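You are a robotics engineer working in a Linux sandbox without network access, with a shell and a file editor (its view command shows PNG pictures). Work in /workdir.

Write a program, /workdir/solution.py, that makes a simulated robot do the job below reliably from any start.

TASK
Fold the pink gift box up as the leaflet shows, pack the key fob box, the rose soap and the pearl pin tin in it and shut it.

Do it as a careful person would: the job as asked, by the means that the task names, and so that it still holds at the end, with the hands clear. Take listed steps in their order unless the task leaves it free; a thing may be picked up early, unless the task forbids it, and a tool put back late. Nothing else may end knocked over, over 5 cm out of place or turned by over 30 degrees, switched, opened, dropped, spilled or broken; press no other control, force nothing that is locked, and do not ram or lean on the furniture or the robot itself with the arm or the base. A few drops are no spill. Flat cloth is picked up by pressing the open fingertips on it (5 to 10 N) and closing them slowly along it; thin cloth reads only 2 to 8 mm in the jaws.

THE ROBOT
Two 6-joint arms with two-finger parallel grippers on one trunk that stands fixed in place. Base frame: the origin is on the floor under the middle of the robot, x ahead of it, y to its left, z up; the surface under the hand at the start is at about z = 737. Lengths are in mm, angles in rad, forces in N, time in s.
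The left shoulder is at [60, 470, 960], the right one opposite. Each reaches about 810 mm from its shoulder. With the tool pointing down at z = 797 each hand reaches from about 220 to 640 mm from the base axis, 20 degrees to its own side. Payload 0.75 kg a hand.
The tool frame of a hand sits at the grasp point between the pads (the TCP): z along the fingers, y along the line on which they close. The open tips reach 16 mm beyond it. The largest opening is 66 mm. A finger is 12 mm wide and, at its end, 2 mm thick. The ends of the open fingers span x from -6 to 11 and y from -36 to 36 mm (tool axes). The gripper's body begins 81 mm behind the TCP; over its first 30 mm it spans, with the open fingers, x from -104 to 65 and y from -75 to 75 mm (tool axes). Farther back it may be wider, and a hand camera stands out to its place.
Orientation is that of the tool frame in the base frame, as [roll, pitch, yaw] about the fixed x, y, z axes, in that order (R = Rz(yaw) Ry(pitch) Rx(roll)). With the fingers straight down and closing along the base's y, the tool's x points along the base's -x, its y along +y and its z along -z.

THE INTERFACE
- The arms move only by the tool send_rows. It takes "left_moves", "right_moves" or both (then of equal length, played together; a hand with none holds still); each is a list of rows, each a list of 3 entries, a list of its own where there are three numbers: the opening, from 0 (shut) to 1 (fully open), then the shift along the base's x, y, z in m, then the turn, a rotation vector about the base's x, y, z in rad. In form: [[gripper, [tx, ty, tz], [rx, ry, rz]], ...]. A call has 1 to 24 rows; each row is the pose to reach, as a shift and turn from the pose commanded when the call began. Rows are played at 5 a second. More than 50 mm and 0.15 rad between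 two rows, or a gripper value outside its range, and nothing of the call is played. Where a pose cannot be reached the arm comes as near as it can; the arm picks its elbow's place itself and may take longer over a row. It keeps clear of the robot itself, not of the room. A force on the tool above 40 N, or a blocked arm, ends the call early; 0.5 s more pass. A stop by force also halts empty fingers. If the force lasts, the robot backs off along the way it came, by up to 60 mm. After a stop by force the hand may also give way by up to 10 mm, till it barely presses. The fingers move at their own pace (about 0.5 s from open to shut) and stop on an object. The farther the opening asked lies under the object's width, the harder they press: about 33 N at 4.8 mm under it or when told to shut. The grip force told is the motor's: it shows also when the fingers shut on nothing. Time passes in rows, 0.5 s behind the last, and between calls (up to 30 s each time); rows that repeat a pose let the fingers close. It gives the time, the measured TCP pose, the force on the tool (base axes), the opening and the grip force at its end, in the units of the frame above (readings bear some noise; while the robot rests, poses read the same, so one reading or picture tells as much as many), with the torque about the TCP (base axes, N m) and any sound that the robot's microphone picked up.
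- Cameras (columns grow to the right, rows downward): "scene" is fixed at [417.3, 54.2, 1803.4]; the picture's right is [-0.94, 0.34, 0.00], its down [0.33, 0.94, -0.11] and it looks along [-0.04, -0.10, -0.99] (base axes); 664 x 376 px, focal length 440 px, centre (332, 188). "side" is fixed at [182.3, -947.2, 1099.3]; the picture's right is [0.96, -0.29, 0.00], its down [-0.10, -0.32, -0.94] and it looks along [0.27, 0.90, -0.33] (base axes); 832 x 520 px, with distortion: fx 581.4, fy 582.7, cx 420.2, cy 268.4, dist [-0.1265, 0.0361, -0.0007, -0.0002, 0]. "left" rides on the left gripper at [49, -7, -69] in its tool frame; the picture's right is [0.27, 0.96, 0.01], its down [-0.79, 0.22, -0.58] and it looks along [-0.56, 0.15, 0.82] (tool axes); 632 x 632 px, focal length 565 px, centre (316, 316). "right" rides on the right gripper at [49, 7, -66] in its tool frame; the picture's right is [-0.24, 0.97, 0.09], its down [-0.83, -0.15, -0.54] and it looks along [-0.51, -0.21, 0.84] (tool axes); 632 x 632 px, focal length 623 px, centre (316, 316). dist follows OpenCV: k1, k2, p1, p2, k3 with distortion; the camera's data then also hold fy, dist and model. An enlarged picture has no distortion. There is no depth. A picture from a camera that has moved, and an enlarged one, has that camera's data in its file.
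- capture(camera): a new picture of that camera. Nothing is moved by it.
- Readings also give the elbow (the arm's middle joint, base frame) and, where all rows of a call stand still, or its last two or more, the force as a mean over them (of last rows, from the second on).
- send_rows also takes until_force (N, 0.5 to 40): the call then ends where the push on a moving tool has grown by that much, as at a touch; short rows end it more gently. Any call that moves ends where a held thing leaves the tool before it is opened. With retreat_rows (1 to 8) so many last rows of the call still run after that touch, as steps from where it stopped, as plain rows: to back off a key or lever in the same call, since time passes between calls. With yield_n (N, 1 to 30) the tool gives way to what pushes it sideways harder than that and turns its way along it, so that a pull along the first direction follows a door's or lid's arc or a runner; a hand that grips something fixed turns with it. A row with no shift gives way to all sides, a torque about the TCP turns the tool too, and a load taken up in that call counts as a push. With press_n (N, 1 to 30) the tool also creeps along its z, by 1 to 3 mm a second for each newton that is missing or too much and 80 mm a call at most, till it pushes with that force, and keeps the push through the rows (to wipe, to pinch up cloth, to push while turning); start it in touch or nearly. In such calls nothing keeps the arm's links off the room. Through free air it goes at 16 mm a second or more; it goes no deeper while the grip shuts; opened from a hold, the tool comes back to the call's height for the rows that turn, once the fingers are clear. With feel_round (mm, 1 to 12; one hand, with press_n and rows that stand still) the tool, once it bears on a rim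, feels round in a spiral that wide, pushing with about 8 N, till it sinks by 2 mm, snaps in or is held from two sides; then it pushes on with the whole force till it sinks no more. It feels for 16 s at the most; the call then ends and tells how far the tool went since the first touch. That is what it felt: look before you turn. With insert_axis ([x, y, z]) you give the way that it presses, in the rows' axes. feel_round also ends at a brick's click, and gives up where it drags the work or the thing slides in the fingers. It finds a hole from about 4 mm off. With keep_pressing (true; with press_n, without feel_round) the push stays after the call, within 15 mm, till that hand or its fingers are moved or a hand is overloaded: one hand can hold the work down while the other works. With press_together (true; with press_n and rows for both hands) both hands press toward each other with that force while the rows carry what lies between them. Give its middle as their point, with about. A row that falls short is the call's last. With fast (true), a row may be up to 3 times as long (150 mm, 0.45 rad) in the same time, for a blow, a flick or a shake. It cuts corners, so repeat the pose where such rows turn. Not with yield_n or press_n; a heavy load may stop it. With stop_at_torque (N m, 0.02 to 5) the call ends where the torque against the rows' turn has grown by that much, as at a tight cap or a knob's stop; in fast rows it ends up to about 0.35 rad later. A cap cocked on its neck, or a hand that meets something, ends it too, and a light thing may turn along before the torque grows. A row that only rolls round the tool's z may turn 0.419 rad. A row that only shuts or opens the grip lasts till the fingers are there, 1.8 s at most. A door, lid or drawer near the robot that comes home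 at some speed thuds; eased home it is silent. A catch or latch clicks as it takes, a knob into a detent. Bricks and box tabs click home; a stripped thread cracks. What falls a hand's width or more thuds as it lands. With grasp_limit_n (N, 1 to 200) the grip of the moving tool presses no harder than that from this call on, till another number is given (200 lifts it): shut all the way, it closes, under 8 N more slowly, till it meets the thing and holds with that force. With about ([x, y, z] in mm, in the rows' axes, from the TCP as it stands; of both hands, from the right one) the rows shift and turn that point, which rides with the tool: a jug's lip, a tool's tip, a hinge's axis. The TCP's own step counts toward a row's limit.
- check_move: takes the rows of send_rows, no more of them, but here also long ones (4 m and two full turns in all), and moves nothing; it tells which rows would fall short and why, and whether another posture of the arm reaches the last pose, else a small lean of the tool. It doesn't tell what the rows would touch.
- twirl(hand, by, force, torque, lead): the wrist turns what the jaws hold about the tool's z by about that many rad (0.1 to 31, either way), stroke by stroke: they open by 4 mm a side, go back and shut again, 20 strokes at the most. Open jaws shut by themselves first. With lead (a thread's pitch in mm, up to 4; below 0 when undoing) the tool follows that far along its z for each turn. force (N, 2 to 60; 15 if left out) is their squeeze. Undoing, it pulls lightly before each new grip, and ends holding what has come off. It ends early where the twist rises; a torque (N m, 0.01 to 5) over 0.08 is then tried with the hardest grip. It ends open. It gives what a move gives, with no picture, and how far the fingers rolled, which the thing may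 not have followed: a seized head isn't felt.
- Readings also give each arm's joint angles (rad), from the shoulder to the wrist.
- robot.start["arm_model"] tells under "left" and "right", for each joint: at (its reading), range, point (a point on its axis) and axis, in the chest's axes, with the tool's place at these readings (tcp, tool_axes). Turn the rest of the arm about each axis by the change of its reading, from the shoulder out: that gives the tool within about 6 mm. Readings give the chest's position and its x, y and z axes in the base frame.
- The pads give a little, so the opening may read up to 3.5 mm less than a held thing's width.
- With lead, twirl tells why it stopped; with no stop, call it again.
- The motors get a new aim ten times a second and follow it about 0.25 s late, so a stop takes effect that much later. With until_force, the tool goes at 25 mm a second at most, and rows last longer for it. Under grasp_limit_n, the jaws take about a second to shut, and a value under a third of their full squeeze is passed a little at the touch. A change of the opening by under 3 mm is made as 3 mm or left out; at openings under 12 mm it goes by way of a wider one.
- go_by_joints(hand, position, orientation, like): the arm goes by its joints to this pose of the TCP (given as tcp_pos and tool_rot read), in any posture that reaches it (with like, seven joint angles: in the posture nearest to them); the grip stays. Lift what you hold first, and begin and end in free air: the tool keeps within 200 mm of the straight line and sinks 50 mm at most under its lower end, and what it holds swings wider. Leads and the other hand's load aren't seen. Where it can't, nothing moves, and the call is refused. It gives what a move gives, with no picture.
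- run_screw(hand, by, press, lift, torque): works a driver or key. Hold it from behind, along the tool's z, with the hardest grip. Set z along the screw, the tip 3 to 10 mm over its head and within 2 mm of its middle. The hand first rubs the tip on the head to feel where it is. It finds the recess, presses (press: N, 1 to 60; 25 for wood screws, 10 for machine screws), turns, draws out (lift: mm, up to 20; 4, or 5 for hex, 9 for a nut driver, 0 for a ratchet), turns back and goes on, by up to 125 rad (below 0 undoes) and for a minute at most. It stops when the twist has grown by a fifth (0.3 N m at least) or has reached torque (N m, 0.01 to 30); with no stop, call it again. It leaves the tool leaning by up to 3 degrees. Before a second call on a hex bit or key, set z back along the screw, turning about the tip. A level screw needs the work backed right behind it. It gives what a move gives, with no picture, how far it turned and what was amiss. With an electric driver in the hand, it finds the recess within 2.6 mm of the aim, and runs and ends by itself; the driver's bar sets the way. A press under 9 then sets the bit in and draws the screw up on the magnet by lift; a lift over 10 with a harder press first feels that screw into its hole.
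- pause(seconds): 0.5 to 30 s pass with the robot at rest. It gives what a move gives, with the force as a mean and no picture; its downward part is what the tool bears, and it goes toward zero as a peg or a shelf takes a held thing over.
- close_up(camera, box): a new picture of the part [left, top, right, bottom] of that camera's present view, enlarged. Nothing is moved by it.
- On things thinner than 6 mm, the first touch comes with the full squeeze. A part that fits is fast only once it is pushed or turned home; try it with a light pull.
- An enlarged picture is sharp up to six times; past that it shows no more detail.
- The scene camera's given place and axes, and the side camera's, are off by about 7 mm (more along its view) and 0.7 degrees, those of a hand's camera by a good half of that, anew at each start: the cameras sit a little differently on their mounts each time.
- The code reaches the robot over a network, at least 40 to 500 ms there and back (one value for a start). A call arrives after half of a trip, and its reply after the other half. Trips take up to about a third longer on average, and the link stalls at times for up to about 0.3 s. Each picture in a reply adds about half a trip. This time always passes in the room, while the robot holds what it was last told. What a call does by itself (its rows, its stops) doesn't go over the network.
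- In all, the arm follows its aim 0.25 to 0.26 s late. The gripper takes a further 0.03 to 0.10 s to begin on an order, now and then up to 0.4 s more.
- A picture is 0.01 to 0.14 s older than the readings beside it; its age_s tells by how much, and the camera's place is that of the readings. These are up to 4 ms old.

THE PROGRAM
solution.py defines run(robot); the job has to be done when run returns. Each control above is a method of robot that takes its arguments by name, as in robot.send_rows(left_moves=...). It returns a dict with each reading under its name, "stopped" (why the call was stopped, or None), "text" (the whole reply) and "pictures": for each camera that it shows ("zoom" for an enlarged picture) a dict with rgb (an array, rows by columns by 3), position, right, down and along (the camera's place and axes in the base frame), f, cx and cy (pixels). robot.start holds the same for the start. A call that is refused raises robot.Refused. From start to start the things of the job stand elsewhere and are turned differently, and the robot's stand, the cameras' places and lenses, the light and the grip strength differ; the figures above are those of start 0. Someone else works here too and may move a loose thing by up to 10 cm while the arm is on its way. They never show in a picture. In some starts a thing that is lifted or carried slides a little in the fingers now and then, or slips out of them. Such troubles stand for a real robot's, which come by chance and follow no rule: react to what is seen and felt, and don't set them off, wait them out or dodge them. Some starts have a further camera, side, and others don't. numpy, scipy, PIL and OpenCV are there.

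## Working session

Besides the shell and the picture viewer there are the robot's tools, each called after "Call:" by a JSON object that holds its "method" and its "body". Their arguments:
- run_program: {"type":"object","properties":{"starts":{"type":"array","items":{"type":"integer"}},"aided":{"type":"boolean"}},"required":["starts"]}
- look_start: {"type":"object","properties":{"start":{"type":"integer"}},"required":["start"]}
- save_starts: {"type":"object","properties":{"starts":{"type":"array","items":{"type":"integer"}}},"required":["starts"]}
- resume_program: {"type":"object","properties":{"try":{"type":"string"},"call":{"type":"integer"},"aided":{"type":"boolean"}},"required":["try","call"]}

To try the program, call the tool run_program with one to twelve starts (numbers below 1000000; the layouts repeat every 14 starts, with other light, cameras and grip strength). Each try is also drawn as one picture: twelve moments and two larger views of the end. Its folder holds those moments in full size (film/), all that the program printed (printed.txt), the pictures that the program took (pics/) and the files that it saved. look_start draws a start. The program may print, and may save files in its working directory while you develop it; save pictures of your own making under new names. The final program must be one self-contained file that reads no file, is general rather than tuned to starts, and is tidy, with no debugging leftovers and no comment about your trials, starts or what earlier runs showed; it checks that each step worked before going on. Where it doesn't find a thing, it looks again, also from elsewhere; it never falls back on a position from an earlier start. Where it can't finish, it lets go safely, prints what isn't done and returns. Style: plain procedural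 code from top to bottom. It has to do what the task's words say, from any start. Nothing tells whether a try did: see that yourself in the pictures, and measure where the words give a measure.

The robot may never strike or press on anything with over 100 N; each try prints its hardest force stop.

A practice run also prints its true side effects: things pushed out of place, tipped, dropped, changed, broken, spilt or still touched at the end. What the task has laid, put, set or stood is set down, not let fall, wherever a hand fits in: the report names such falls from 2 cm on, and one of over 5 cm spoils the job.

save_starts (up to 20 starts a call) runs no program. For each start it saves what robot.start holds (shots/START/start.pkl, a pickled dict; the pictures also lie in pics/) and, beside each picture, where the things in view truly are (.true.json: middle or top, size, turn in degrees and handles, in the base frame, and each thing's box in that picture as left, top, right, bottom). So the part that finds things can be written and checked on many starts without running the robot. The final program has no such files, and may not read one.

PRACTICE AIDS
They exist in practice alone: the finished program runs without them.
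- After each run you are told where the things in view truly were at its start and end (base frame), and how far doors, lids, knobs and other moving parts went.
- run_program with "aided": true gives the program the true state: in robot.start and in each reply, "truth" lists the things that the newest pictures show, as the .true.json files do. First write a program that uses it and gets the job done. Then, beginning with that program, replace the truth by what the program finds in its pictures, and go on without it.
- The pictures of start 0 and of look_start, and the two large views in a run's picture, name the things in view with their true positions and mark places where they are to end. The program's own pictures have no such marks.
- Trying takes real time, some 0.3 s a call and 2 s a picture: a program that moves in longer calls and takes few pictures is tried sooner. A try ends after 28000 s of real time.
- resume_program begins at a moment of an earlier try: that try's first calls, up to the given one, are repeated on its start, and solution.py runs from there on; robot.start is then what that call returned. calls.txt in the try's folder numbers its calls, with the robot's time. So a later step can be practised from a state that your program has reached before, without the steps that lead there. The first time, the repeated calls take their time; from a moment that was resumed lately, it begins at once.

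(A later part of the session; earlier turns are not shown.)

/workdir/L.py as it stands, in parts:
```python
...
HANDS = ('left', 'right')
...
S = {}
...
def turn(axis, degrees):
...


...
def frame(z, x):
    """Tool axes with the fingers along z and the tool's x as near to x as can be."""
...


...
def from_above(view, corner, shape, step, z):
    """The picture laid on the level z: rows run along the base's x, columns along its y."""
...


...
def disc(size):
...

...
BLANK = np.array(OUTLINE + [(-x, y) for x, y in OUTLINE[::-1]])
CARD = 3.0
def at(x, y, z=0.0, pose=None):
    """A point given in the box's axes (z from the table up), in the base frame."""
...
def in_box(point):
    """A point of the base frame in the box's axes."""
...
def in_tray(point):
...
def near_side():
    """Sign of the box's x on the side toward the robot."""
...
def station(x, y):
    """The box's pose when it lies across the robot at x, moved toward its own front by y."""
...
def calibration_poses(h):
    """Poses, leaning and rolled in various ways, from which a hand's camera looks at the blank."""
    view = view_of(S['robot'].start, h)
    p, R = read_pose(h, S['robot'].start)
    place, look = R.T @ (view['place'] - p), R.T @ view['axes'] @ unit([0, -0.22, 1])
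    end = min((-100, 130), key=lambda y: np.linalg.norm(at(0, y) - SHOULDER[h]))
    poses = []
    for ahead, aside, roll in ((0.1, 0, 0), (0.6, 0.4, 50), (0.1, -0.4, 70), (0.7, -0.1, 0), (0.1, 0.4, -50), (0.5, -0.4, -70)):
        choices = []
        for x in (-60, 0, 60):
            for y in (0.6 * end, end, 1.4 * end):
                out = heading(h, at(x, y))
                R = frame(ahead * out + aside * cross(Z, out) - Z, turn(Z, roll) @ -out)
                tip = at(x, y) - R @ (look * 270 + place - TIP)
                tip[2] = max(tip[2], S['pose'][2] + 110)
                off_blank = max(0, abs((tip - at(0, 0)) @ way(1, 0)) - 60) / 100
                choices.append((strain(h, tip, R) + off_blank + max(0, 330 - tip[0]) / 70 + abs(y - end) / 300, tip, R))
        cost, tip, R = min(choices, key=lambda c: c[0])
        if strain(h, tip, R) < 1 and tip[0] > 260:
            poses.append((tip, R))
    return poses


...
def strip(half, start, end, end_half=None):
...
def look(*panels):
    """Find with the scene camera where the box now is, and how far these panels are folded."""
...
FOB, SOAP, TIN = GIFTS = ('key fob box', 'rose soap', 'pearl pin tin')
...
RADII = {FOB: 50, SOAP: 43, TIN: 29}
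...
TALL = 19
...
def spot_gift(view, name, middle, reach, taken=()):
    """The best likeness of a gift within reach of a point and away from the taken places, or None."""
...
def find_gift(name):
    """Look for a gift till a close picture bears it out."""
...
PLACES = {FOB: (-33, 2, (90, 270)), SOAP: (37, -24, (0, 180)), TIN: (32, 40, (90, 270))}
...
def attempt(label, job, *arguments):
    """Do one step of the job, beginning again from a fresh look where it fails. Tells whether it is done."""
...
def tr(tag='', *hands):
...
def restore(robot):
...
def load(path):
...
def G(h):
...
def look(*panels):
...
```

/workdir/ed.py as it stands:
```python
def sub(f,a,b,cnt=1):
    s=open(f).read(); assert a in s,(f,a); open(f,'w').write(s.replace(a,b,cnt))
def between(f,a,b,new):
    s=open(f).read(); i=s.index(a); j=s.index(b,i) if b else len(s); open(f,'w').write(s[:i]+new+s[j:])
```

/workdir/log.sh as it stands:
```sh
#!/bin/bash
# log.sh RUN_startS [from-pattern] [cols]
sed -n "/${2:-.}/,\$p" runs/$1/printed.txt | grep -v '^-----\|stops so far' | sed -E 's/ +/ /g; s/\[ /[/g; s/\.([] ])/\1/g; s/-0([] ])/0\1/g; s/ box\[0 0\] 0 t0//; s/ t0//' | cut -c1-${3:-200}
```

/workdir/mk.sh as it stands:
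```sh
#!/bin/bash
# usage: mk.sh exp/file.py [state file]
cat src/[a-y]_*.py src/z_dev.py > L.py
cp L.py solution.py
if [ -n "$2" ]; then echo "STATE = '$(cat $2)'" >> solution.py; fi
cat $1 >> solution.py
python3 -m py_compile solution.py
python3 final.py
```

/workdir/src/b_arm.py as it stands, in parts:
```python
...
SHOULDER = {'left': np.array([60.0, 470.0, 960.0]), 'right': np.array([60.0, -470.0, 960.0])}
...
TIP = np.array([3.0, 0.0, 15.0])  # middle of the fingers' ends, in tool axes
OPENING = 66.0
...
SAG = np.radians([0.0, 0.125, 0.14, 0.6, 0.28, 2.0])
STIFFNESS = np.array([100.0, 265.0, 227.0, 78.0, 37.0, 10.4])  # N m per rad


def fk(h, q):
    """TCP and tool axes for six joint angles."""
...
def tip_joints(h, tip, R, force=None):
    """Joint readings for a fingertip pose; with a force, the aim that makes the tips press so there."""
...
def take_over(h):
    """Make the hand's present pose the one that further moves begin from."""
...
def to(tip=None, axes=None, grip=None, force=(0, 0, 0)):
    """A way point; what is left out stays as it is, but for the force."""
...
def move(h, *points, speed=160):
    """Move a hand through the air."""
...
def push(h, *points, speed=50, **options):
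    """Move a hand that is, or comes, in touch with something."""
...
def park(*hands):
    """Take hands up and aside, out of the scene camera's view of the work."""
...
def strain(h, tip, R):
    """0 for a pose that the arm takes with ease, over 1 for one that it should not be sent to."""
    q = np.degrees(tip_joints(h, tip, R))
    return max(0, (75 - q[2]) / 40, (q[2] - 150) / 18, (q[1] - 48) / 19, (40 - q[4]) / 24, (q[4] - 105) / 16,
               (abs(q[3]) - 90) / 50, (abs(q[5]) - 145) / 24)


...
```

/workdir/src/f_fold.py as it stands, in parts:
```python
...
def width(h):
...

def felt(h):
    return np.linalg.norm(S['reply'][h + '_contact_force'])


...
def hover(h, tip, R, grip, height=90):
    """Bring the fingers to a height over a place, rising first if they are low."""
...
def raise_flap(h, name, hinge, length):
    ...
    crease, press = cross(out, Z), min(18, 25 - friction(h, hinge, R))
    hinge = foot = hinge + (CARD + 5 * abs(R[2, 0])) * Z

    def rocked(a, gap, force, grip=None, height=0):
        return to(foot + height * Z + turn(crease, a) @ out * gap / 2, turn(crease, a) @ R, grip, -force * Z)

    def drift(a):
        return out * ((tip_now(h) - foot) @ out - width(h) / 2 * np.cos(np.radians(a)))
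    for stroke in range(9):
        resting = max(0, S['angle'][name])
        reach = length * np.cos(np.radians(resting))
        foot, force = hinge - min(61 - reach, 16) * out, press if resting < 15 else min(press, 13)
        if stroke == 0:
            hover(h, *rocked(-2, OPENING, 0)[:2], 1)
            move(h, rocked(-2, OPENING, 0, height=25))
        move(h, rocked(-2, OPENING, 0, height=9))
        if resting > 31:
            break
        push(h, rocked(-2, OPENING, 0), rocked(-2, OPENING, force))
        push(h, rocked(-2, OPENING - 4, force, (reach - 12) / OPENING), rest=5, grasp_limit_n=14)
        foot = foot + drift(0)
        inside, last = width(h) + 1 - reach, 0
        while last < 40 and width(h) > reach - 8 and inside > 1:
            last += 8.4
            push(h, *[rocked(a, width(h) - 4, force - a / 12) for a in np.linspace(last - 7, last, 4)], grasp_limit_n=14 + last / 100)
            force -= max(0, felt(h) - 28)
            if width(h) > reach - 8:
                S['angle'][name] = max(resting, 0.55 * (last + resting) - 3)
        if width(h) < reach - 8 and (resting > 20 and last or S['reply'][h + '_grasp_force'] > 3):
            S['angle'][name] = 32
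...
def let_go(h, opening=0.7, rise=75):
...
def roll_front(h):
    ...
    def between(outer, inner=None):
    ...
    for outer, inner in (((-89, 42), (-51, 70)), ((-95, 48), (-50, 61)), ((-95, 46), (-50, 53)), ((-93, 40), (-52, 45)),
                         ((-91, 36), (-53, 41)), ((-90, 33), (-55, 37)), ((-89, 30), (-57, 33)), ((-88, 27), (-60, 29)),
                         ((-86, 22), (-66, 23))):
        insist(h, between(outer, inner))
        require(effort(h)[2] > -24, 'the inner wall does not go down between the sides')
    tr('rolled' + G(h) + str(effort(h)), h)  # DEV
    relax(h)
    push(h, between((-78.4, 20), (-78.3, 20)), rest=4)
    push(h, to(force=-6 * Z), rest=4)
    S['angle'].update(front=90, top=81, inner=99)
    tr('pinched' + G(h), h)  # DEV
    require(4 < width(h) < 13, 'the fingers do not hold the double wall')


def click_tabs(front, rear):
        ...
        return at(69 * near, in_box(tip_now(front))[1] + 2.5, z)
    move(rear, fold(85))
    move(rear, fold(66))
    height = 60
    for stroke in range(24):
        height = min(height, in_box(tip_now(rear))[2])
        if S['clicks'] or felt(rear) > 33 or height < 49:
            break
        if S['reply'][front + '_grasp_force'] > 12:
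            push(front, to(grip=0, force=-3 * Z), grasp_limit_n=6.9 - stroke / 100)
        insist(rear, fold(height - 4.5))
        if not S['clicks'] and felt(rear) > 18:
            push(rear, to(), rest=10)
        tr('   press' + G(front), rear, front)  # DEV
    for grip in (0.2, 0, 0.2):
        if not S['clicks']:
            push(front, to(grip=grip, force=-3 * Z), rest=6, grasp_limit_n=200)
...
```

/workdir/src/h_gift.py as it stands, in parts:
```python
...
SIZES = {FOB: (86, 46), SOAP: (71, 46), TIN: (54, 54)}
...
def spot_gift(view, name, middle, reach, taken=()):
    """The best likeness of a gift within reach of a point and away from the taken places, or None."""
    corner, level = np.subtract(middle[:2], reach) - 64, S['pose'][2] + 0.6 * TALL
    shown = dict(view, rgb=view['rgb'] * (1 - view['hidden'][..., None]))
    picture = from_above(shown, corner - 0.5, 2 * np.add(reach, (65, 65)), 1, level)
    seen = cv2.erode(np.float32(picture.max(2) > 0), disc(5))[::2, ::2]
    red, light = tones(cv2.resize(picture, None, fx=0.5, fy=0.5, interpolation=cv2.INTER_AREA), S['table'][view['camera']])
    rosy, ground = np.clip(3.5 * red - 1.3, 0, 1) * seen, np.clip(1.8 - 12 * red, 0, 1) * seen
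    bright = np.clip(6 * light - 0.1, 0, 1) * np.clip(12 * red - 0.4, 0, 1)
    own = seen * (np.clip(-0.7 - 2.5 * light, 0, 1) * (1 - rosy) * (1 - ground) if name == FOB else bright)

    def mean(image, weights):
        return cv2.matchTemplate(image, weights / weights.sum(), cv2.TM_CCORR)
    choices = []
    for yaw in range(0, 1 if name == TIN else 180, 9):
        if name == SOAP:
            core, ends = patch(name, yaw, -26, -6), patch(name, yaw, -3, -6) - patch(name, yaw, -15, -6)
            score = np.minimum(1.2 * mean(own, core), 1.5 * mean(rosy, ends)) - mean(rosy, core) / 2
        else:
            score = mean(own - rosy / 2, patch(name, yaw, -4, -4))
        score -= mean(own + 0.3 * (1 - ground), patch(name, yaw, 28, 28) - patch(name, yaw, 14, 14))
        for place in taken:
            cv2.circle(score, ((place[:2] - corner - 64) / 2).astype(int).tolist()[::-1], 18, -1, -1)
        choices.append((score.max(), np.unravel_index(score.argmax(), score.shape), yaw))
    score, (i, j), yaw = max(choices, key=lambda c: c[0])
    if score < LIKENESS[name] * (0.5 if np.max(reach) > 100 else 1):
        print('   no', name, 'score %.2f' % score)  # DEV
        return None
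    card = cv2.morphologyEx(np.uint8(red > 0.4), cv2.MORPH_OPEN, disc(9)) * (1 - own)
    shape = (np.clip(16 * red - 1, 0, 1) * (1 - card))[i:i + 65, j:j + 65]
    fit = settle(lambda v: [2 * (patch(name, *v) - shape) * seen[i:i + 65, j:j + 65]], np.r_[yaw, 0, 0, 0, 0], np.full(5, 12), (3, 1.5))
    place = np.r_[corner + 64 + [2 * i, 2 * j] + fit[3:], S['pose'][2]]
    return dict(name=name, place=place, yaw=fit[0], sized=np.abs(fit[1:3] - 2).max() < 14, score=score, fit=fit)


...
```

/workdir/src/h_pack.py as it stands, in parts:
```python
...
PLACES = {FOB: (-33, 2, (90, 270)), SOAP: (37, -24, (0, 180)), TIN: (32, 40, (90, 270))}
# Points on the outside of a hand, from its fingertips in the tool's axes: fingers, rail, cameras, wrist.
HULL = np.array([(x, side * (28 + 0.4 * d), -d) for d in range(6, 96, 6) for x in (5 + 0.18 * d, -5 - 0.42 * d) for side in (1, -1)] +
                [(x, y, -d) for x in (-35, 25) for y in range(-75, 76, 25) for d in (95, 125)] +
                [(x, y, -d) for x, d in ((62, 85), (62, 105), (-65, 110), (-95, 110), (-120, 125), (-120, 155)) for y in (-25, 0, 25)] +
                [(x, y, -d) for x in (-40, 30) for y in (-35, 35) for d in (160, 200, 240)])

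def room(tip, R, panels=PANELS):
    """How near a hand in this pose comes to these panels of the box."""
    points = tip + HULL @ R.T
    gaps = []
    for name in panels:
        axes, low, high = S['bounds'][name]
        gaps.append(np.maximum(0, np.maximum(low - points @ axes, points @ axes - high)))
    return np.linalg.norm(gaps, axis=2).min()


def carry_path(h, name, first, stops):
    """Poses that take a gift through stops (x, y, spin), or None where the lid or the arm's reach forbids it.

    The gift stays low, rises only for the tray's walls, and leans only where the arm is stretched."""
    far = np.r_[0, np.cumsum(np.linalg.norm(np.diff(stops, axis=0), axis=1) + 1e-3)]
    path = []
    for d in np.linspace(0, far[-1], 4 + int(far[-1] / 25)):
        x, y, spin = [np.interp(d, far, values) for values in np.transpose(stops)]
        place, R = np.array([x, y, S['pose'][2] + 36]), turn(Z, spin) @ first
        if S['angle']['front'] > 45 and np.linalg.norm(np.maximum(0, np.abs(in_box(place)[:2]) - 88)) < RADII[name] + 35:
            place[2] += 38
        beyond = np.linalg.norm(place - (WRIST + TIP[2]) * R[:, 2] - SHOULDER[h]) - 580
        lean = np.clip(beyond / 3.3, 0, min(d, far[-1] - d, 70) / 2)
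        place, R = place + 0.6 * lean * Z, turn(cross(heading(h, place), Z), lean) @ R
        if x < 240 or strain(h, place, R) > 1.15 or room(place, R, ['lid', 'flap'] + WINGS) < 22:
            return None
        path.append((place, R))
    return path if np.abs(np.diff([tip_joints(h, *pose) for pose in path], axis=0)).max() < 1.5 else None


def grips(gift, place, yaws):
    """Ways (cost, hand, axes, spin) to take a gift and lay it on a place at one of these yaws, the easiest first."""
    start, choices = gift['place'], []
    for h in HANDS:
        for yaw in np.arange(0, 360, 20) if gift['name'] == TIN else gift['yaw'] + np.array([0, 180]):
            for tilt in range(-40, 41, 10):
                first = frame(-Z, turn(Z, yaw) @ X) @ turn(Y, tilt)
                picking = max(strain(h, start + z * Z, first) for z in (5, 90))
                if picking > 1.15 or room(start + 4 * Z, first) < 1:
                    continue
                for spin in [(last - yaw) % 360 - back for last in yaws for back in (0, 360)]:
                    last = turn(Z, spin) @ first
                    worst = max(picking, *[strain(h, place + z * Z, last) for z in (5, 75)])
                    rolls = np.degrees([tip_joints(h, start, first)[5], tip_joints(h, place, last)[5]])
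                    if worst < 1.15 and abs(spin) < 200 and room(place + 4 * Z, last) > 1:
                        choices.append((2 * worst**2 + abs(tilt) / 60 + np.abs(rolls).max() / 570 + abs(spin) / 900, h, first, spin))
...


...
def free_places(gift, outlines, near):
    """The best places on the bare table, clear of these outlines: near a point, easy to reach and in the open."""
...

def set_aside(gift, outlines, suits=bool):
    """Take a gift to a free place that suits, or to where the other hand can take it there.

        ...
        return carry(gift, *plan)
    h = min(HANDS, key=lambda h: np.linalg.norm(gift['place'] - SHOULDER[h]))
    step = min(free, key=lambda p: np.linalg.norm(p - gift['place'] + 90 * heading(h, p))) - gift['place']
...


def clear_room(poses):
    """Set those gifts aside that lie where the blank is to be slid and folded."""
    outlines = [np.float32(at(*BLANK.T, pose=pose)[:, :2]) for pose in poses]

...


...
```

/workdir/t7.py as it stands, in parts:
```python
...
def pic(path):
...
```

```bash
cd /workdir; for d in runs/07[0-9]* runs/08[0-4]*; do ./log.sh $(basename $d) . 75 | grep -B1 -A1 "rocked 0 " | grep -v LOOK | sed "s/^/$(basename $d) /; s/box\[.*//; s/|.*//"; done | head -70; echo; cat runs/07[6-9]*/printed.txt runs/08*/printed.txt | grep -o "rocked [0-9]* " | sort | uniq -c
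```

```text
070_start18 [108] rocked 42 46.8/14 Ls=62 
070_start18 [112] rocked 0 43.8/7 Ls=47 
070_start18 [117] rocked 8 34.0/3 Ls=79 
071_start1 [120] rocked 42 47.6/13 Rs=60 
071_start1 [124] rocked 0 46.2/9 Rs=29 
071_start1 [130] rocked 16 36.0/9 Rs=60 
071_start1 --
071_start1 [155] rocked 0 43.2/4 Rs=62 
071_start1 [164] rocked 42 50.0/12 Ls=44 
072_start11 [157] rocked 42 49.8/13 Ls=43 Rs=61 
072_start11 [161] rocked 0 48.3/15 Ls=18 
072_start11 [170] rocked 42 44.8/13 Ls=64 
072_start11 [174] rocked 0 38.4/8 Ls=46 
072_start11 [179] rocked 8 35.0/4 Ls=62 
072_start12 [81] rocked 42 49.6/12 Rs=52 
072_start12 [85] rocked 0 46.4/10 Rs=24 
072_start12 [93] rocked 33 35.4/4 Rs=77 
072_start3 [106] rocked 42 45.6/14 Rs=64 
072_start3 [110] rocked 0 40.4/6 Rs=46 
072_start3 [114] rocked 0 41.0/5 Rs=59 
072_start3 [118] rocked 0 35.6/4 Rs=72 
072_start3 [122] rocked 0 42.0/8 Rs=81 
072_start3 [129] rocked 25 35.2/0 Rs=138 Rfe=-7 Rbe=-7 
072_start3 --
072_start3 [165] rocked 42 49.6/14 Ls=45 Rs=76 
072_start3 [169] rocked 0 47.4/14 Ls=20 
072_start3 [178] rocked 42 43.2/13 Ls=69 
072_start3 [182] rocked 0 43.8/7 Ls=50 
072_start3 [186] rocked 0 42.2/9 Ls=67 
072_start3 [190] rocked 0 42.2/10 Ls=80 
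072_start3 [196] rocked 16 35.6/4 Ls=138 Lfe=-3 Lbe=-3 
072_start8 [334] rocked 0 40.8/6 top=2 in=37 
072_start8 [338] rocked 0 44.7/5 top=5 in=42 
072_start8 [347] rocked 42 49.1/12 top=0 in=64 
072_start8 [351] rocked 0 37.6/4 Rfe=74 in=41 
072_start8 [355] rocked 0 42.7/5 top=6 in=46 
072_start8 [359] rocked 0 38.4/4 top=9 in=58 
072_start8 [363] rocked 0 38.8/4 top=12 in=68 
072_start8 [372] rocked 42 53.4/12 Ls=88 Rs=82 Rfe=78 fw=43 top=15 in=73 
072_start8 --
072_start8 [434] rocked 16 25.7/8 Rfe=86 top=18 in=96 
072_start8 [438] rocked 0 41.7/5 Rfe=84 top=7 in=59 
072_start8 [442] rocked 0 40.5/5 top=10 in=68 
072_start8 [446] rocked 0 46.1/12 in=75 
072_start8 [447] FAILED fw=11 top=6 in=50 
072_start8 --
072_start8 [495] rocked 25 23.6/0 Rfe=86 top=19 in=111 
072_start8 [499] rocked 0 41.8/3 Rfe=84 top=8 in=59 
072_start8 [503] rocked 0 40.8/5 in=68 
072_start8 [507] rocked 0 45.2/11 top=10 in=76 
072_start8 [516] rocked 42 55.1/14 fw=44 top=14 
073_start8 [121] rocked 42 49.6/12 Rs=49 
073_start8 [125] rocked 0 46.2/12 Rs=21 
073_start8 [134] rocked 42 38.4/9 Rs=77 
073_start8 --
073_start8 [165] rocked 42 49.6/13 Ls=44 Rs=61 
073_start8 [169] rocked 0 48.6/12 Ls=17 
073_start8 [178] rocked 42 45.2/13 Ls=63 
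081_start3 [77] rocked 42 49.6/12 Rs=51 
081_start3 [81] rocked 0 45.4/14 Rs=23 
081_start3  [89] stopped in row 5 (right hand): the held thing left the tool; the comm
081_start3 --
081_start3 [129] rocked 42 49.0/13 Ls=56 
081_start3 [133] rocked 0 47.2/8 Ls=32 
081_start3 [137] rocked 0 46.4/9 Ls=47 
081_start3 [141] rocked 0 44.2/7 Ls=54 
081_start3 [150] rocked 42 46.8/13 Ls=61 
081_start3 --
081_start3 [283] rocked 42 45.2/12 Rfe=107 top=3 in=58 
081_start3 [287] rocked 0 34.8/5 Rfe=86 top=7 in=45 

     14 rocked 0 
      6 rocked 16 
     15 rocked 25 
      9 rocked 33 
    108 rocked 42 
      1 rocked 8 
```

```bash
cd /workdir; cat > e.py <<'EOF'
from ed import *
f='src/f_fold.py'
between(f,"    for stroke in range(9):\n        resting","    foot = foot + drift(0)\n    push(h, *[rocked(a, CARD, 1)",'''    resting = S['angle'][name] * (S['angle'][name] > 24)  # from above, less than that looks the same as flat
    for stroke in range(9):
        reach, last = length * np.cos(np.radians(resting)), 0
        foot, force = hinge - min(61 - reach, 16) * out, press if resting < 15 else min(press, 13)
        if stroke == 0:
            hover(h, *rocked(-2, OPENING, 0)[:2], 1)
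            move(h, rocked(-2, OPENING, 0, height=25))
        move(h, rocked(-2, OPENING, 0, height=9))
        if resting > 31:
            closing = zip((-2, -2, 2, 7, 12, 14, 14, 10, 5, 0), np.linspace(60, 0, 10))
            push(h, rocked(-2, OPENING, 0), *[rocked(a, gap + 6, 6, gap / OPENING) for a, gap in closing], rest=3, grasp_limit_n=25)
            tr('pinch' + G(h), h)  # DEV
            if 0.8 < width(h) < 12:
                break
            resting, hinge = 0, hinge + 3 * out
        else:
            push(h, rocked(-2, OPENING, 0), rocked(-2, OPENING, force))
            for limit in (14, 13.9, 13.8):
                push(h, rocked(-2, OPENING - 4, force, (reach - 12) / OPENING), rest=5, grasp_limit_n=limit)
                if squeeze(h) > 10 or width(h) < reach - 8:
                    break
            foot, inside, firm = foot + drift(0), width(h) + 1 - reach, squeeze(h) > 10
            while last < 40 and width(h) > reach - 8 and inside > 1:
                last += 8.4
                push(h, *[rocked(a, width(h) - 4, force - a / 12) for a in np.linspace(last - 7, last, 4)], grasp_limit_n=14 + last / 100)
                force -= max(0, felt(h) - 28)
            gave = width(h) < reach - 8
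            if not (last or firm) or gave and (resting > 20 or squeeze(h) > 3):
                resting = 32
            else:
                resting = max(resting, 0.55 * (last - 8.4 * gave + resting) - 3)
            tr('rocked %d' % last + G(h), h)  # DEV
            foot = foot + drift(last)
            if firm:
                hinge = foot + max(inside - 2, -4) * out
        push(h, rocked(last, width(h), 0), to(), *[rocked(last, gap, 0, gap / OPENING, 1) for gap in np.linspace(width(h), OPENING, 3)[1:]],
             *[rocked(a, OPENING, 0, height=3) for a in np.arange(last, -2, -5)], rocked(-2, OPENING, 0, height=9))
    else:
        raise RuntimeError('the flap does not come up')
''')
sub(f,"def felt(h):","def squeeze(h):\n    return S['reply'][h + '_grasp_force']\n\n\ndef felt(h):")
sub(f,"S['reply'][front + '_grasp_force'] > 12","squeeze(front) > 12")
sub(f,"""    push(h, to(force=-6 * Z), rest=4)
    S['angle'].update(front=90""","""    for force in (6, 10, 14):
        push(h, to(force=-force * Z), rest=4)
        if width(h) < 11:
            break
    S['angle'].update(front=90""")
f='src/h_pack.py'
s=open(f).read(); i=s.index("# Points on the outside"); j=s.index("\n\ndef room"); hull=s[i:j]
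sub(f,hull,"")
sub('src/b_arm.py',"# N m per rad\n","# N m per rad\n"+hull)
sub('src/b_arm.py',"""    q = np.degrees(tip_joints(h, tip, R))
    return max(0, ""","""    joints = tip_joints(h, tip, R)
    q, (p, axes) = np.degrees(joints), fk(h, joints)
    x, _, z = (p + (TIP + HULL) @ axes.T).T
    to_base = np.hypot(np.maximum(0, x - 180), np.maximum(0, np.abs(z - 811) - 22)).min()
    return max(0, (22 - to_base) / 9, """)
sub(f,"np.array([x, y, S['pose'][2] + 36])","np.array([max(x, 195 + RADII[name]), y, S['pose'][2] + 36])")
sub(f,"if x < 240 or strain","if strain")
sub(f,"for z in (5, 90))","for z in (5, 45, 90))")
between(f,"    h = min(HANDS, key=lambda h: np.linalg.norm(gift['place'] - SHOULDER[h]))","\n\ndef clear_room","    drag_gift(gift, free[0])\n")
sub(f,"def set_aside",'''def drag_gift(gift, place):
    """Slide a gift some way toward a place by pressing on its top."""
    top, step = gift['place'] + (TALL + 2) * Z, place - gift['place']
    step = step * min(1, 110 / np.linalg.norm(step))
    choices = [(h, frame(-Z, turn(Z, yaw) @ X) @ turn(Y, tilt)) for h in HANDS for yaw in range(0, 360, 20) for tilt in range(-50, 51, 10)]
    h, R = min(choices, key=lambda c: max(strain(c[0], top + d, c[1]) for d in (0, 35 * Z, 70 * Z, step))**2 + abs(c[1][2, 0]) +
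               5 * (room(top, c[1]) < 1))
    print('   DRAG', gift['name'], h, top, step, R[2, 0], strain(h, top, R))  # DEV
    hover(h, top, R, 0.25, height=0)
    move(h, top + 12 * Z)
    push(h, top, to(force=-6 * Z), to(top + step, force=-6 * Z), rest=2)
    tr('dragged', h)  # DEV
    let_go(h, 0.25)
    park(h)


def set_aside''')
EOF
python3 e.py; cat > exp/r2.py <<'EOF'

def run(robot):
    restore(robot)
    for h in HANDS: take_over(h)
    park(*HANDS); look()
    outl = [np.float32(at(*BLANK.T, pose=pose)[:, :2]) for pose in (S['pose'], station(365, 0))]
    g = find_gift(TIN)
    attempt('aside', set_aside, g, outl); find_gift(TIN)
    for name, goal in ((FOB, None), (FOB, [330, 330]), (FOB, [225, 330]), (FOB, [225, 330]), (FOB, [225, 330])):
        g = find_gift(name)
        drag_gift(g, np.r_[goal, S['pose'][2]] if goal else free_places(g, outl, g['place'])[0])
    attempt('aside', set_aside, find_gift(FOB), outl); print(find_gift(FOB)['yaw'])
    print(' ' * 3000, '.')
EOF
./mk.sh exp/r2.py runs/084_start27/cal.state
```

```text
(no output)
```

Call:
{"method": "resume_program", "body": {"try": "084_start27", "call": 71, "aided": true}}

```text
start 27: the program ran to its end; ended at 319 s after 79 calls; force stops 0; side effects: none; picture: runs/086_start27/film.png
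truly, at the start (base frame, mm): pink gift box middle [465.0, -59.0, 737.0], turned -176.0 degrees; key fob box middle [577.0, 200.0, 745.0], turned 102.0 degrees; pink gift box inside top [466.0, -60.0, 738.0], turned -176.0 degrees; rose soap middle [476.0, 221.0, 745.0], turned 178.0 degrees; pearl pin tin middle [267.0, 47.0, 745.0], turned -42.0 degrees; pink gift box right side middle [353.0, -66.0, 737.0], turned to -0.0 degrees (shut 90.0, open 0.0); pink gift box right front ear middle [346.0, 42.0, 737.0], turned to -0.0 degrees (shut 90.0, open 0.0); pink gift box inner wall middle [455.0, 109.0, 737.0], turned to -0.0 degrees (shut 90.0, open 0.0); pink gift box right back ear middle [359.0, -173.0, 737.0], turned to 0.0 degrees (shut 90.0, open 0.0); pink gift box wall top middle [457.0, 79.0, 737.0], turned to -0.0 degrees (shut 90.0, open 0.0); pink gift box front wall middle [459.0, 49.0, 737.0], turned to -0.0 degrees (shut 90.0, open 0.0); pink gift box back wall middle [472.0, -167.0, 737.0], turned to -0.0 degrees (shut 90.0, open 0.0); pink gift box right lid wing middle [377.0, -279.0, 737.0], turned to 0.0 degrees (shut 90.0, open 0.0); pink gift box left front ear middle [572.0, 56.0, 737.0], turned to -0.0 degrees (shut 90.0, open 0.0); pink gift box lid middle [479.0, -270.0, 737.0], turned to 0.0 degrees (shut 90.0, open 0.0); pink gift box left side middle [578.0, -52.0, 737.0], turned to -0.0 degrees (shut 90.0, open 0.0)
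truly, at the end (base frame, mm): pink gift box middle [465.0, -59.0, 737.0], turned -176.0 degrees; key fob box middle [301.0, 342.0, 745.0], turned 105.0 degrees; pink gift box inside top [466.0, -60.0, 738.0], turned -176.0 degrees; rose soap middle [476.0, 221.0, 745.0], turned 178.0 degrees; pearl pin tin middle [341.0, 244.0, 745.0], turned -36.0 degrees; grey plug middle [384.0, -682.0, 741.0], turned 6.0 degrees
truly, parts that move: pink gift box right side turns from 90 (shut) to 0 (open) degrees: -0 at the start, -0 to -0 on the way, -0 at the end; pink gift box right front ear turns from 90 (shut) to 0 (open) degrees: -0 at the start, -0 to -0 on the way, -0 at the end; pink gift box inner wall turns from 90 (shut) to 0 (open) degrees: -0 at the start, -0 to -0 on the way, -0 at the end; pink gift box right back ear turns from 90 (shut) to 0 (open) degrees: 0 at the start, 0 to 0 on the way, 0 at the end; pink gift box wall top turns from 90 (shut) to 0 (open) degrees: -0 at the start, -0 to -0 on the way, -0 at the end; pink gift box front wall turns from 90 (shut) to 0 (open) degrees: -0 at the start, -0 to -0 on the way, -0 at the end; pink gift box back wall turns from 90 (shut) to 0 (open) degrees: -0 at the start, -0 to -0 on the way, -0 at the end; pink gift box right lid wing turns from 90 (shut) to 0 (open) degrees: 0 at the start, 0 to 0 on the way, 0 at the end
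                                                                                                                                                                                                                                                                                                                                                                                                                                                                                                                                                                                                                                                                                                                                                                                                                                                                                                                                                                                                                                                                                                                                                                                                                                                                                                                                                                                                                                                                                                                                                                                                                                                                                                                                                                                                                                                                                                                                                                                                                                                                                                                                                                                                                                                                                                                                                                                                                                                                                                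                                                                                                  .
```

```bash
cd /workdir; ./log.sh $(ls -t runs | head -1) . 180
```

```text
[39] LOOK [473 -62 183] moved [0 0 0] err [0 0 0]
 no pearl pin tin score 0.44
 no pearl pin tin score 0.00
 no pearl pin tin score 0.21
 pearl pin tin score 0.93 at [223 58] fit [6 3]
 carry pearl pin tin left [224 58] [354 244] tilt 30 strain 0.00
 pearl pin tin score 0.97 at [221 65] fit [3 4] moved [-1.6 6.8] 0
[56] held 53.2/13 | l [242.9 -139.9 7.1] e[-0.9 0.9 0.6] F[0 0 2]
[59] down 53.2/13 | l [102.7 -312.2 8.3] e[2.2 -0.1 2.8] F[-1 0 12]
 pearl pin tin score 0.99 at [353 245] fit [2 3]
 key fob box score 0.76 at [584 196] fit [-5 5]
 DRAG key fob box left [583.9 196.2 756.8] [-1.9 83.8 0 ] -0.3420201433256687 0.06747304823268792
[71] dragged | l [-126.8 -314.7 22.5] e[2.4 19.8 1.5] F[-5 9 12]
 key fob box score 0.77 at [595 282] fit [-5 5]
 DRAG key fob box left [595 282.2 756.8] [-108.3 19.5 0 ] -0.17364817766693033 0.16701429402483506
[78] dragged | l [-44 -362.6 21.3] e[-8.6 -0.8 0.3] F[-8 2 10]
 key fob box score 0.76 at [500 301] fit [-5 4]
 DRAG key fob box left [499.9 300.5 756.8] [-109.4 11.7 0 ] 0.0 0
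[87] dragged | l [48.4 -375 20.3] e[-11.6 3.1 -0.7] F[-6 2 8]
 key fob box score 0.70 at [403 307] fit [-4 2]
 DRAG key fob box left [403.3 306.7 756.8] [-109.1 14.3 0 ] 0.0 0
[96] dragged | l [152.8 -390.6 19.9] e[-2.8 1.8 -1.1] F[-7 2 7]
 key fob box score 0.64 at [298 317] fit [-4 0]
 DRAG key fob box left [297.8 317 756.8] [-72.8 13 0 ] 0.17364817766693033 0
[103] dragged | l [217.7 -403.2 20.6] e[-6.5 2.3 -0.4] F[-8 2 13]
 key fob box score 0.71 at [230 326] fit [-4 -1]
 DRAG key fob box left [230.2 325.5 756.8] [75.8 14.5 0 ] 0.17364817766693033 0.3438211244791521
[112] dragged | l [144.8 -413.3 20.9] e[2.1 -2.6 -0.1] F[8 -1 13]
 key fob box score 0.67 at [309 340] fit [-4 0]
104.69194384331689
 .
```

```bash
cd /workdir; cat t7.py; sed -n '/^def view_of/,/^def project/p;/^def scene_view/,/^$/p' src/c_see.py src/d_cal.py | head -70; grep -n "def in_tray" -A3 src/*.py
```

```text
from L import *
import json,sys
from PIL import Image
def pic(path):
    d=json.load(open(path.replace('.png','.json'))); d['rgb']=np.array(Image.open(path).convert('RGB'))
    return shifted(view_of({'pictures':{'zoom':d}},'zoom'),S['scene'])
if __name__=='__main__':
    load('runs/%s/%s.state'%(sys.argv[1],sys.argv[2]))
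    v=pic('runs/%s/pics/%s_zoom.png'%(sys.argv[1],sys.argv[3]))
    print(S['pose'],fit_box(v,[]),S['pose'])
    card=card_cues(v)[0]; im=v['rgb'].astype(np.uint8).copy()
    im[cv2.morphologyEx(np.uint8(draw_box(v,S['pose'],S['angle'])>0),cv2.MORPH_GRADIENT,np.ones((2,2)))>0]=(255,255,0)
    cv2.imwrite('v/a.png',cv2.resize(np.hstack([im[...,::-1],np.dstack([np.uint8(127+127*card)]*3)]),None,fx=.7,fy=.7,interpolation=cv2.INTER_AREA))
def view_of(reply, name):
    """A reply's picture with its camera; a hand's camera also in the tool's axes."""
    pic = reply['pictures'][name]
    axes = Rotation.from_matrix(np.column_stack([pic['right'], pic['down'], pic['along']])).as_matrix()
    rgb = cv2.GaussianBlur(np.asarray(pic['rgb'], np.float32), (0, 0), 0.9)
    return dict(camera=name.replace('zoom', 'scene'), rgb=rgb, place=np.array(pic['position'], float), axes=axes, f=pic['f'],
                centre=np.array([pic['cx'], pic['cy']]) - 0.5, hidden=np.zeros(rgb.shape[:2], np.float32))


def shifted(view, change):
    """The view from a camera moved by change[:3] (mm) and turned by change[3:] (degrees)."""
    return dict(view, place=view['place'] + change[:3], axes=rot(np.radians(change[3:])) @ view['axes'])


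def scene_view(points=None):
def scene_view(points=None):
    """A picture by the scene camera, enlarged on these points if there are any."""
    """A picture by the scene camera, enlarged on these points if there are any."""
    if points is None:
    if points is None:
        view = view_of(S['robot'].capture(camera='scene'), 'scene')
        view = view_of(S['robot'].capture(camera='scene'), 'scene')
    else:
    else:
        whole = shifted(S['whole'], S['scene'])
        whole = shifted(S['whole'], S['scene'])
        size = np.array(whole['rgb'].shape[1::-1])
        size = np.array(whole['rgb'].shape[1::-1])
        uv = project(whole, np.asarray(points))
        uv = project(whole, np.asarray(points))
        half = np.minimum(size * np.max((np.ptp(uv, axis=0) + 16) / size) / 2, size / 2)
        half = np.minimum(size * np.max((np.ptp(uv, axis=0) + 16) / size) / 2, size / 2)
        middle = np.clip((uv.min(0) + uv.max(0)) / 2, half, size - half)
        middle = np.clip((uv.min(0) + uv.max(0)) / 2, half, size - half)
        box = np.r_[middle - half, middle + half].round().astype(int).tolist()
        box = np.r_[middle - half, middle + half].round().astype(int).tolist()
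        view = view_of(S['robot'].close_up(camera='scene', box=box), 'zoom')
        view = view_of(S['robot'].close_up(camera='scene', box=box), 'zoom')
    return shifted(view, S['scene'])
    return shifted(view, S['scene'])



def hand_view(h):
    """A picture by a hand's camera, placed where the calibration says."""
    view = view_of(S['robot'].capture(camera=h), h)
    p, R = read_pose(h)
    place, axes = S['mount'].setdefault(h, (R.T @ (view['place'] - p), R.T @ view['axes']))
    q = ik(h, p, R)
    p, R = fk(h, q + S['offset'][h])
    return dict(view, place=p + R @ place, axes=R @ axes, joints=q, hidden=S['fingers'].get(h, view['hidden']))


def project(view, points):
src/d_cal.py:30:def in_tray(point):
src/d_cal.py-31-    return np.abs(in_box(point)[:2]).max() < 85
src/d_cal.py-32-
src/d_cal.py-33-
```

```bash
cd /workdir; cat > t8.py <<'EOF'
from t7 import *
import glob,L,io,contextlib
ims=[]
for run in sys.argv[1:]:
    load('runs/%s/tin.state'%run)
    fs=sorted(glob.glob('runs/%s/pics/*_zoom.png'%run)); v=pic(fs[-3])
    s=run
    for n in GIFTS:
        with contextlib.redirect_stdout(io.StringIO()) as o: g=spot_gift(v,n,S['pose'],70)
        s+=' | '+(o.getvalue().strip() if not g else '%.2f %s %s y%.0f'%(g['score'],(in_box(g['place'])[:2]-np.multiply(PLACES[n][:2],[near_side(),1])).round(),g['fit'][1:3].round(),g['yaw']))
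    print(s)
    ims.append(from_above(v,S['pose'][:2]-110,(220,220),1,S['pose'][2]+15))
cv2.imwrite('v/a.png',np.hstack(ims)[...,::-1])
EOF
python3 t8.py 084_start15 084_start16 084_start19 084_start20 084_start24 084_start32
```

```text
084_start15 | no key fob box score 0.33 | 0.68 [-1. 19.] [-20.  40.] y3 | 0.55 [  2. -24.] [ 2. 36.] y4
084_start16 | no key fob box score 0.40 | 0.58 [-8. 11.] [51. 21.] y-9 | no pearl pin tin score 0.37
084_start19 | no key fob box score 0.40 | 0.81 [13.  9.] [10. 27.] y-3 | 0.59 [  1. -23.] [ 4. 45.] y5
084_start20 | no key fob box score 0.16 | 0.51 [-22.  23.] [19. 38.] y1 | no pearl pin tin score 0.41
084_start24 | no key fob box score 0.33 | 0.58 [-8. 18.] [51. 38.] y-4 | no pearl pin tin score 0.46
084_start32 | no key fob box score 0.35 | 0.73 [13.  3.] [10. 14.] y-6 | 0.53 [ 16. -54.] [31. 25.] y-1[ WARN:0@0.949] global loadsave.cpp:1063 imwrite_ Unsupported depth image for selected encoder is fallbacked to CV_8U.
```

View /workdir/v/a.png

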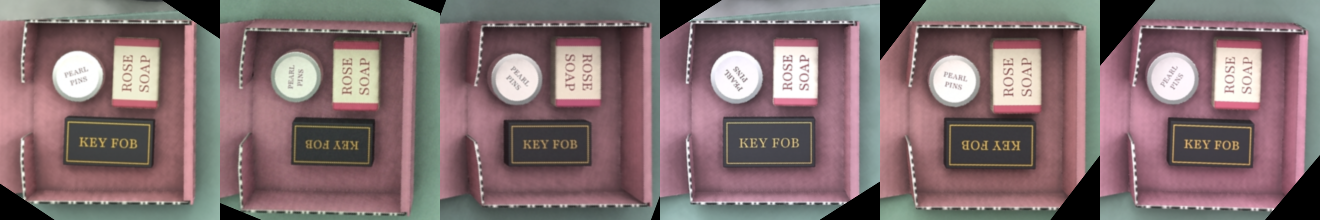

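```bash
cd /workdir; grep -l "spot_gift" t*.py; cat > e.py <<'EOF'
from ed import *
f='src/h_gift.py'
sub(f,"""    seen = cv2.erode(np.float32(picture.max(2) > 0), disc(5))[::2, ::2]
""","""    seen = cv2.erode(np.float32(picture.max(2) > 0), disc(5))
    for gift in S['gifts'].values():
        if gift.get('packed'):
            outline = cv2.boxPoints((gift['place'][:2] - corner, np.add(SIZES[gift['name']], 10), gift['yaw']))
            cv2.fillConvexPoly(seen, outline[:, ::-1].round().astype(np.int32), 0)
    seen = seen[::2, ::2]
""")
sub(f,"""    card = cv2.morphologyEx(np.uint8(red > 0.4), cv2.MORPH_OPEN, disc(9)) * (1 - own)
""","")
sub(f,"""if name == FOB else bright)
""","""if name == FOB else bright)
    card = cv2.morphologyEx(np.uint8(red > 0.4), cv2.MORPH_OPEN, disc(9)) * (1 - own)
    tray = cv2.fillConvexPoly(np.zeros_like(red), ((at(*np.transpose(strip(88, -84, 84)))[:, 1::-1] - corner[::-1]) / 2).astype(np.int32), 1)
    card = np.maximum(card, tray * np.clip(8 * red - 3, 0, 1))
    clutter = own + 0.3 * (1 - ground) * (1 - card) * seen
""")
sub(f,"mean(own + 0.3 * (1 - ground), patch","mean(clutter, patch")
sub(f,"sized=np.abs(fit[1:3] - 2).max() < 14","sized=np.abs(fit[1 + in_tray(place):3] - 2).max() < 14")
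EOF
python3 e.py; ./mk.sh exp/m1.py; cat > t8.py <<'EOF'
from t7 import *
import glob,L,io,contextlib
for run in sys.argv[1:]:
    s=run
    for k,(n,st) in enumerate(zip(GIFTS,'fob soap tin'.split())):
        load('runs/%s/%s.state'%(run,st))
        calls=[l.split() for l in open('runs/%s/calls.txt'%run)]; nz=sum(c[-1]=='close_up' for c in calls if c[0].isdigit() and int(c[0])<=S['n'])
        v=pic(sorted(glob.glob('runs/%s/pics/*_zoom.png'%run))[nz-1])
        for m in GIFTS[:k]: S['gifts'][m].update(packed=True,yaw=S['pose'][3]+PLACES[m][2][0])
        with contextlib.redirect_stdout(io.StringIO()) as o: g=spot_gift(v,n,S['pose'],70)
        s+=' | '+(o.getvalue().strip() if not g else '%.2f %s %s y%.0f'%(g['score'],(in_box(g['place'])[:2]-np.multiply(PLACES[n][:2],[near_side(),1])).round(),g['fit'][1:3].round(),g['yaw']))
    print(s)
EOF
python3 t8.py 084_start15 084_start16 084_start19 084_start20 084_start24 084_start32 082_start{7,8,9,3}
```

```text
t4.py
t8.pyTraceback (most recent call last):
  File "/workdir/t8.py", line 10, in <module>
    with contextlib.redirect_stdout(io.StringIO()) as o: g=spot_gift(v,n,S['pose'],70)
                                                           ~~~~~~~~~^^^^^^^^^^^^^^^^^^
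  File "/workdir/L.py", line 1305, in spot_gift
    outline = cv2.boxPoints((gift['place'][:2] - corner, np.add(SIZES[gift['name']], 10), gift['yaw']))
cv2.error: OpenCV(4.12.0) :-1: error: (-5:Bad argument) in function 'boxPoints'
> Overload resolution failed:
>  - Can't parse ''box' size'. Sequence item with index 0 has a wrong type
>  - Can't parse ''box' size'. Sequence item with index 0 has a wrong type
```

```bash
cd /workdir; python3 -c "
from ed import *
sub('src/h_gift.py',\"SIZES[gift['name']], 10)\",\"SIZES[gift['name']], 10.0)\")"; ./mk.sh exp/m1.py; python3 t8.py 084_start15 084_start16 084_start19 084_start20 084_start24 084_start32 082_start{7,8,9,3}; cat t4.py
```

```text
084_start15 | 0.71 [ 1. -1.] [4. 3.] y89 | 1.00 [ 1. -1.] [-16.   2.] y-3 | 0.91 [ 1. -6.] [-1. -1.] y0
084_start16 | 0.74 [ 1. -5.] [-3.  2.] y89 | 0.80 [ 3. -1.] [-6.  2.] y-1 | 0.68 [-0. -4.] [-2. -1.] y-0
084_start19 | 0.79 [-1.  1.] [3. 2.] y90 | 1.07 [ 5. -2.] [-7.  5.] y1 | 0.88 [-2. -7.] [1. 3.] y-0
084_start20 | 0.57 [ 1. -1.] [10.  8.] y91 | 0.82 [ 0. -1.] [-17.   0.] y-1 | 0.72 [ 0. -6.] [3. 2.] y0
084_start24 | 0.71 [-1. -2.] [5. 4.] y90 | 0.87 [-4. -2.] [-14.   5.] y0 | 0.76 [-3. -5.] [-1. -1.] y-0
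084_start32 | 0.75 [-0. -4.] [1. 3.] y88 | 0.98 [-1. -2.] [-15.   3.] y175 | 0.77 [-2. -2.] [0. 1.] y-0
082_start7 | 0.77 [ 1. -2.] [2. 3.] y90 | 1.09 [0. 1.] [-14.   2.] y-1 | 0.99 [-2.  7.] [1. 2.] y-0
082_start8 | 0.82 [ 1. -4.] [-0.  0.] y90 | 1.01 [ 2. -3.] [-18.   2.] y-0 | 0.96 [-1. -6.] [5. 4.] y0
082_start9 | 0.61 [-4.  1.] [-4. -2.] y90 | 1.12 [-4.  2.] [-13.   5.] y2 | 0.98 [-3. -3.] [ 5. 11.] y1
082_start3 | 0.71 [-1.  2.] [6. 4.] y89 | 1.01 [ 2. -1.] [-15.   3.] y0 | 1.00 [-1. -9.] [4. 4.] y0
from L import *
import json,glob,time
for s in range(0,40,2):
    tt={}
    for f in glob.glob('shots/%d/pics/*.true.json'%s):
        for t in json.load(open(f))['things']: tt[t['name']]=t
    v=view_of(pickle.load(open('shots/%d/start.pkl'%s,'rb')),'scene'); S['pose']=np.array([0,0,737,0.]); S['table']={'scene':table_colour(v['rgb'])}
    out='%2d'%s; t0=time.time(); taken=[]
    for g in (SOAP,TIN,FOB):
        f=spot_gift(v,g,(450,0),(320,560),taken)
        if not f: continue
        p=f['place']; taken.append(p)
        d=np.linalg.norm(p[:2]-tt[g]['centre'][:2])
        out+=' | %.2f %s dy%3.0f %s'%(f['score'],(p[:2]-tt[g]['centre'][:2]).round(),(f['yaw']-tt[g]['yaw']+90)%180-90 if g!=TIN else 0,(f['size']-tt[g]['size'][:2]).round())
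    print(out)
print(time.time()-t0)
```

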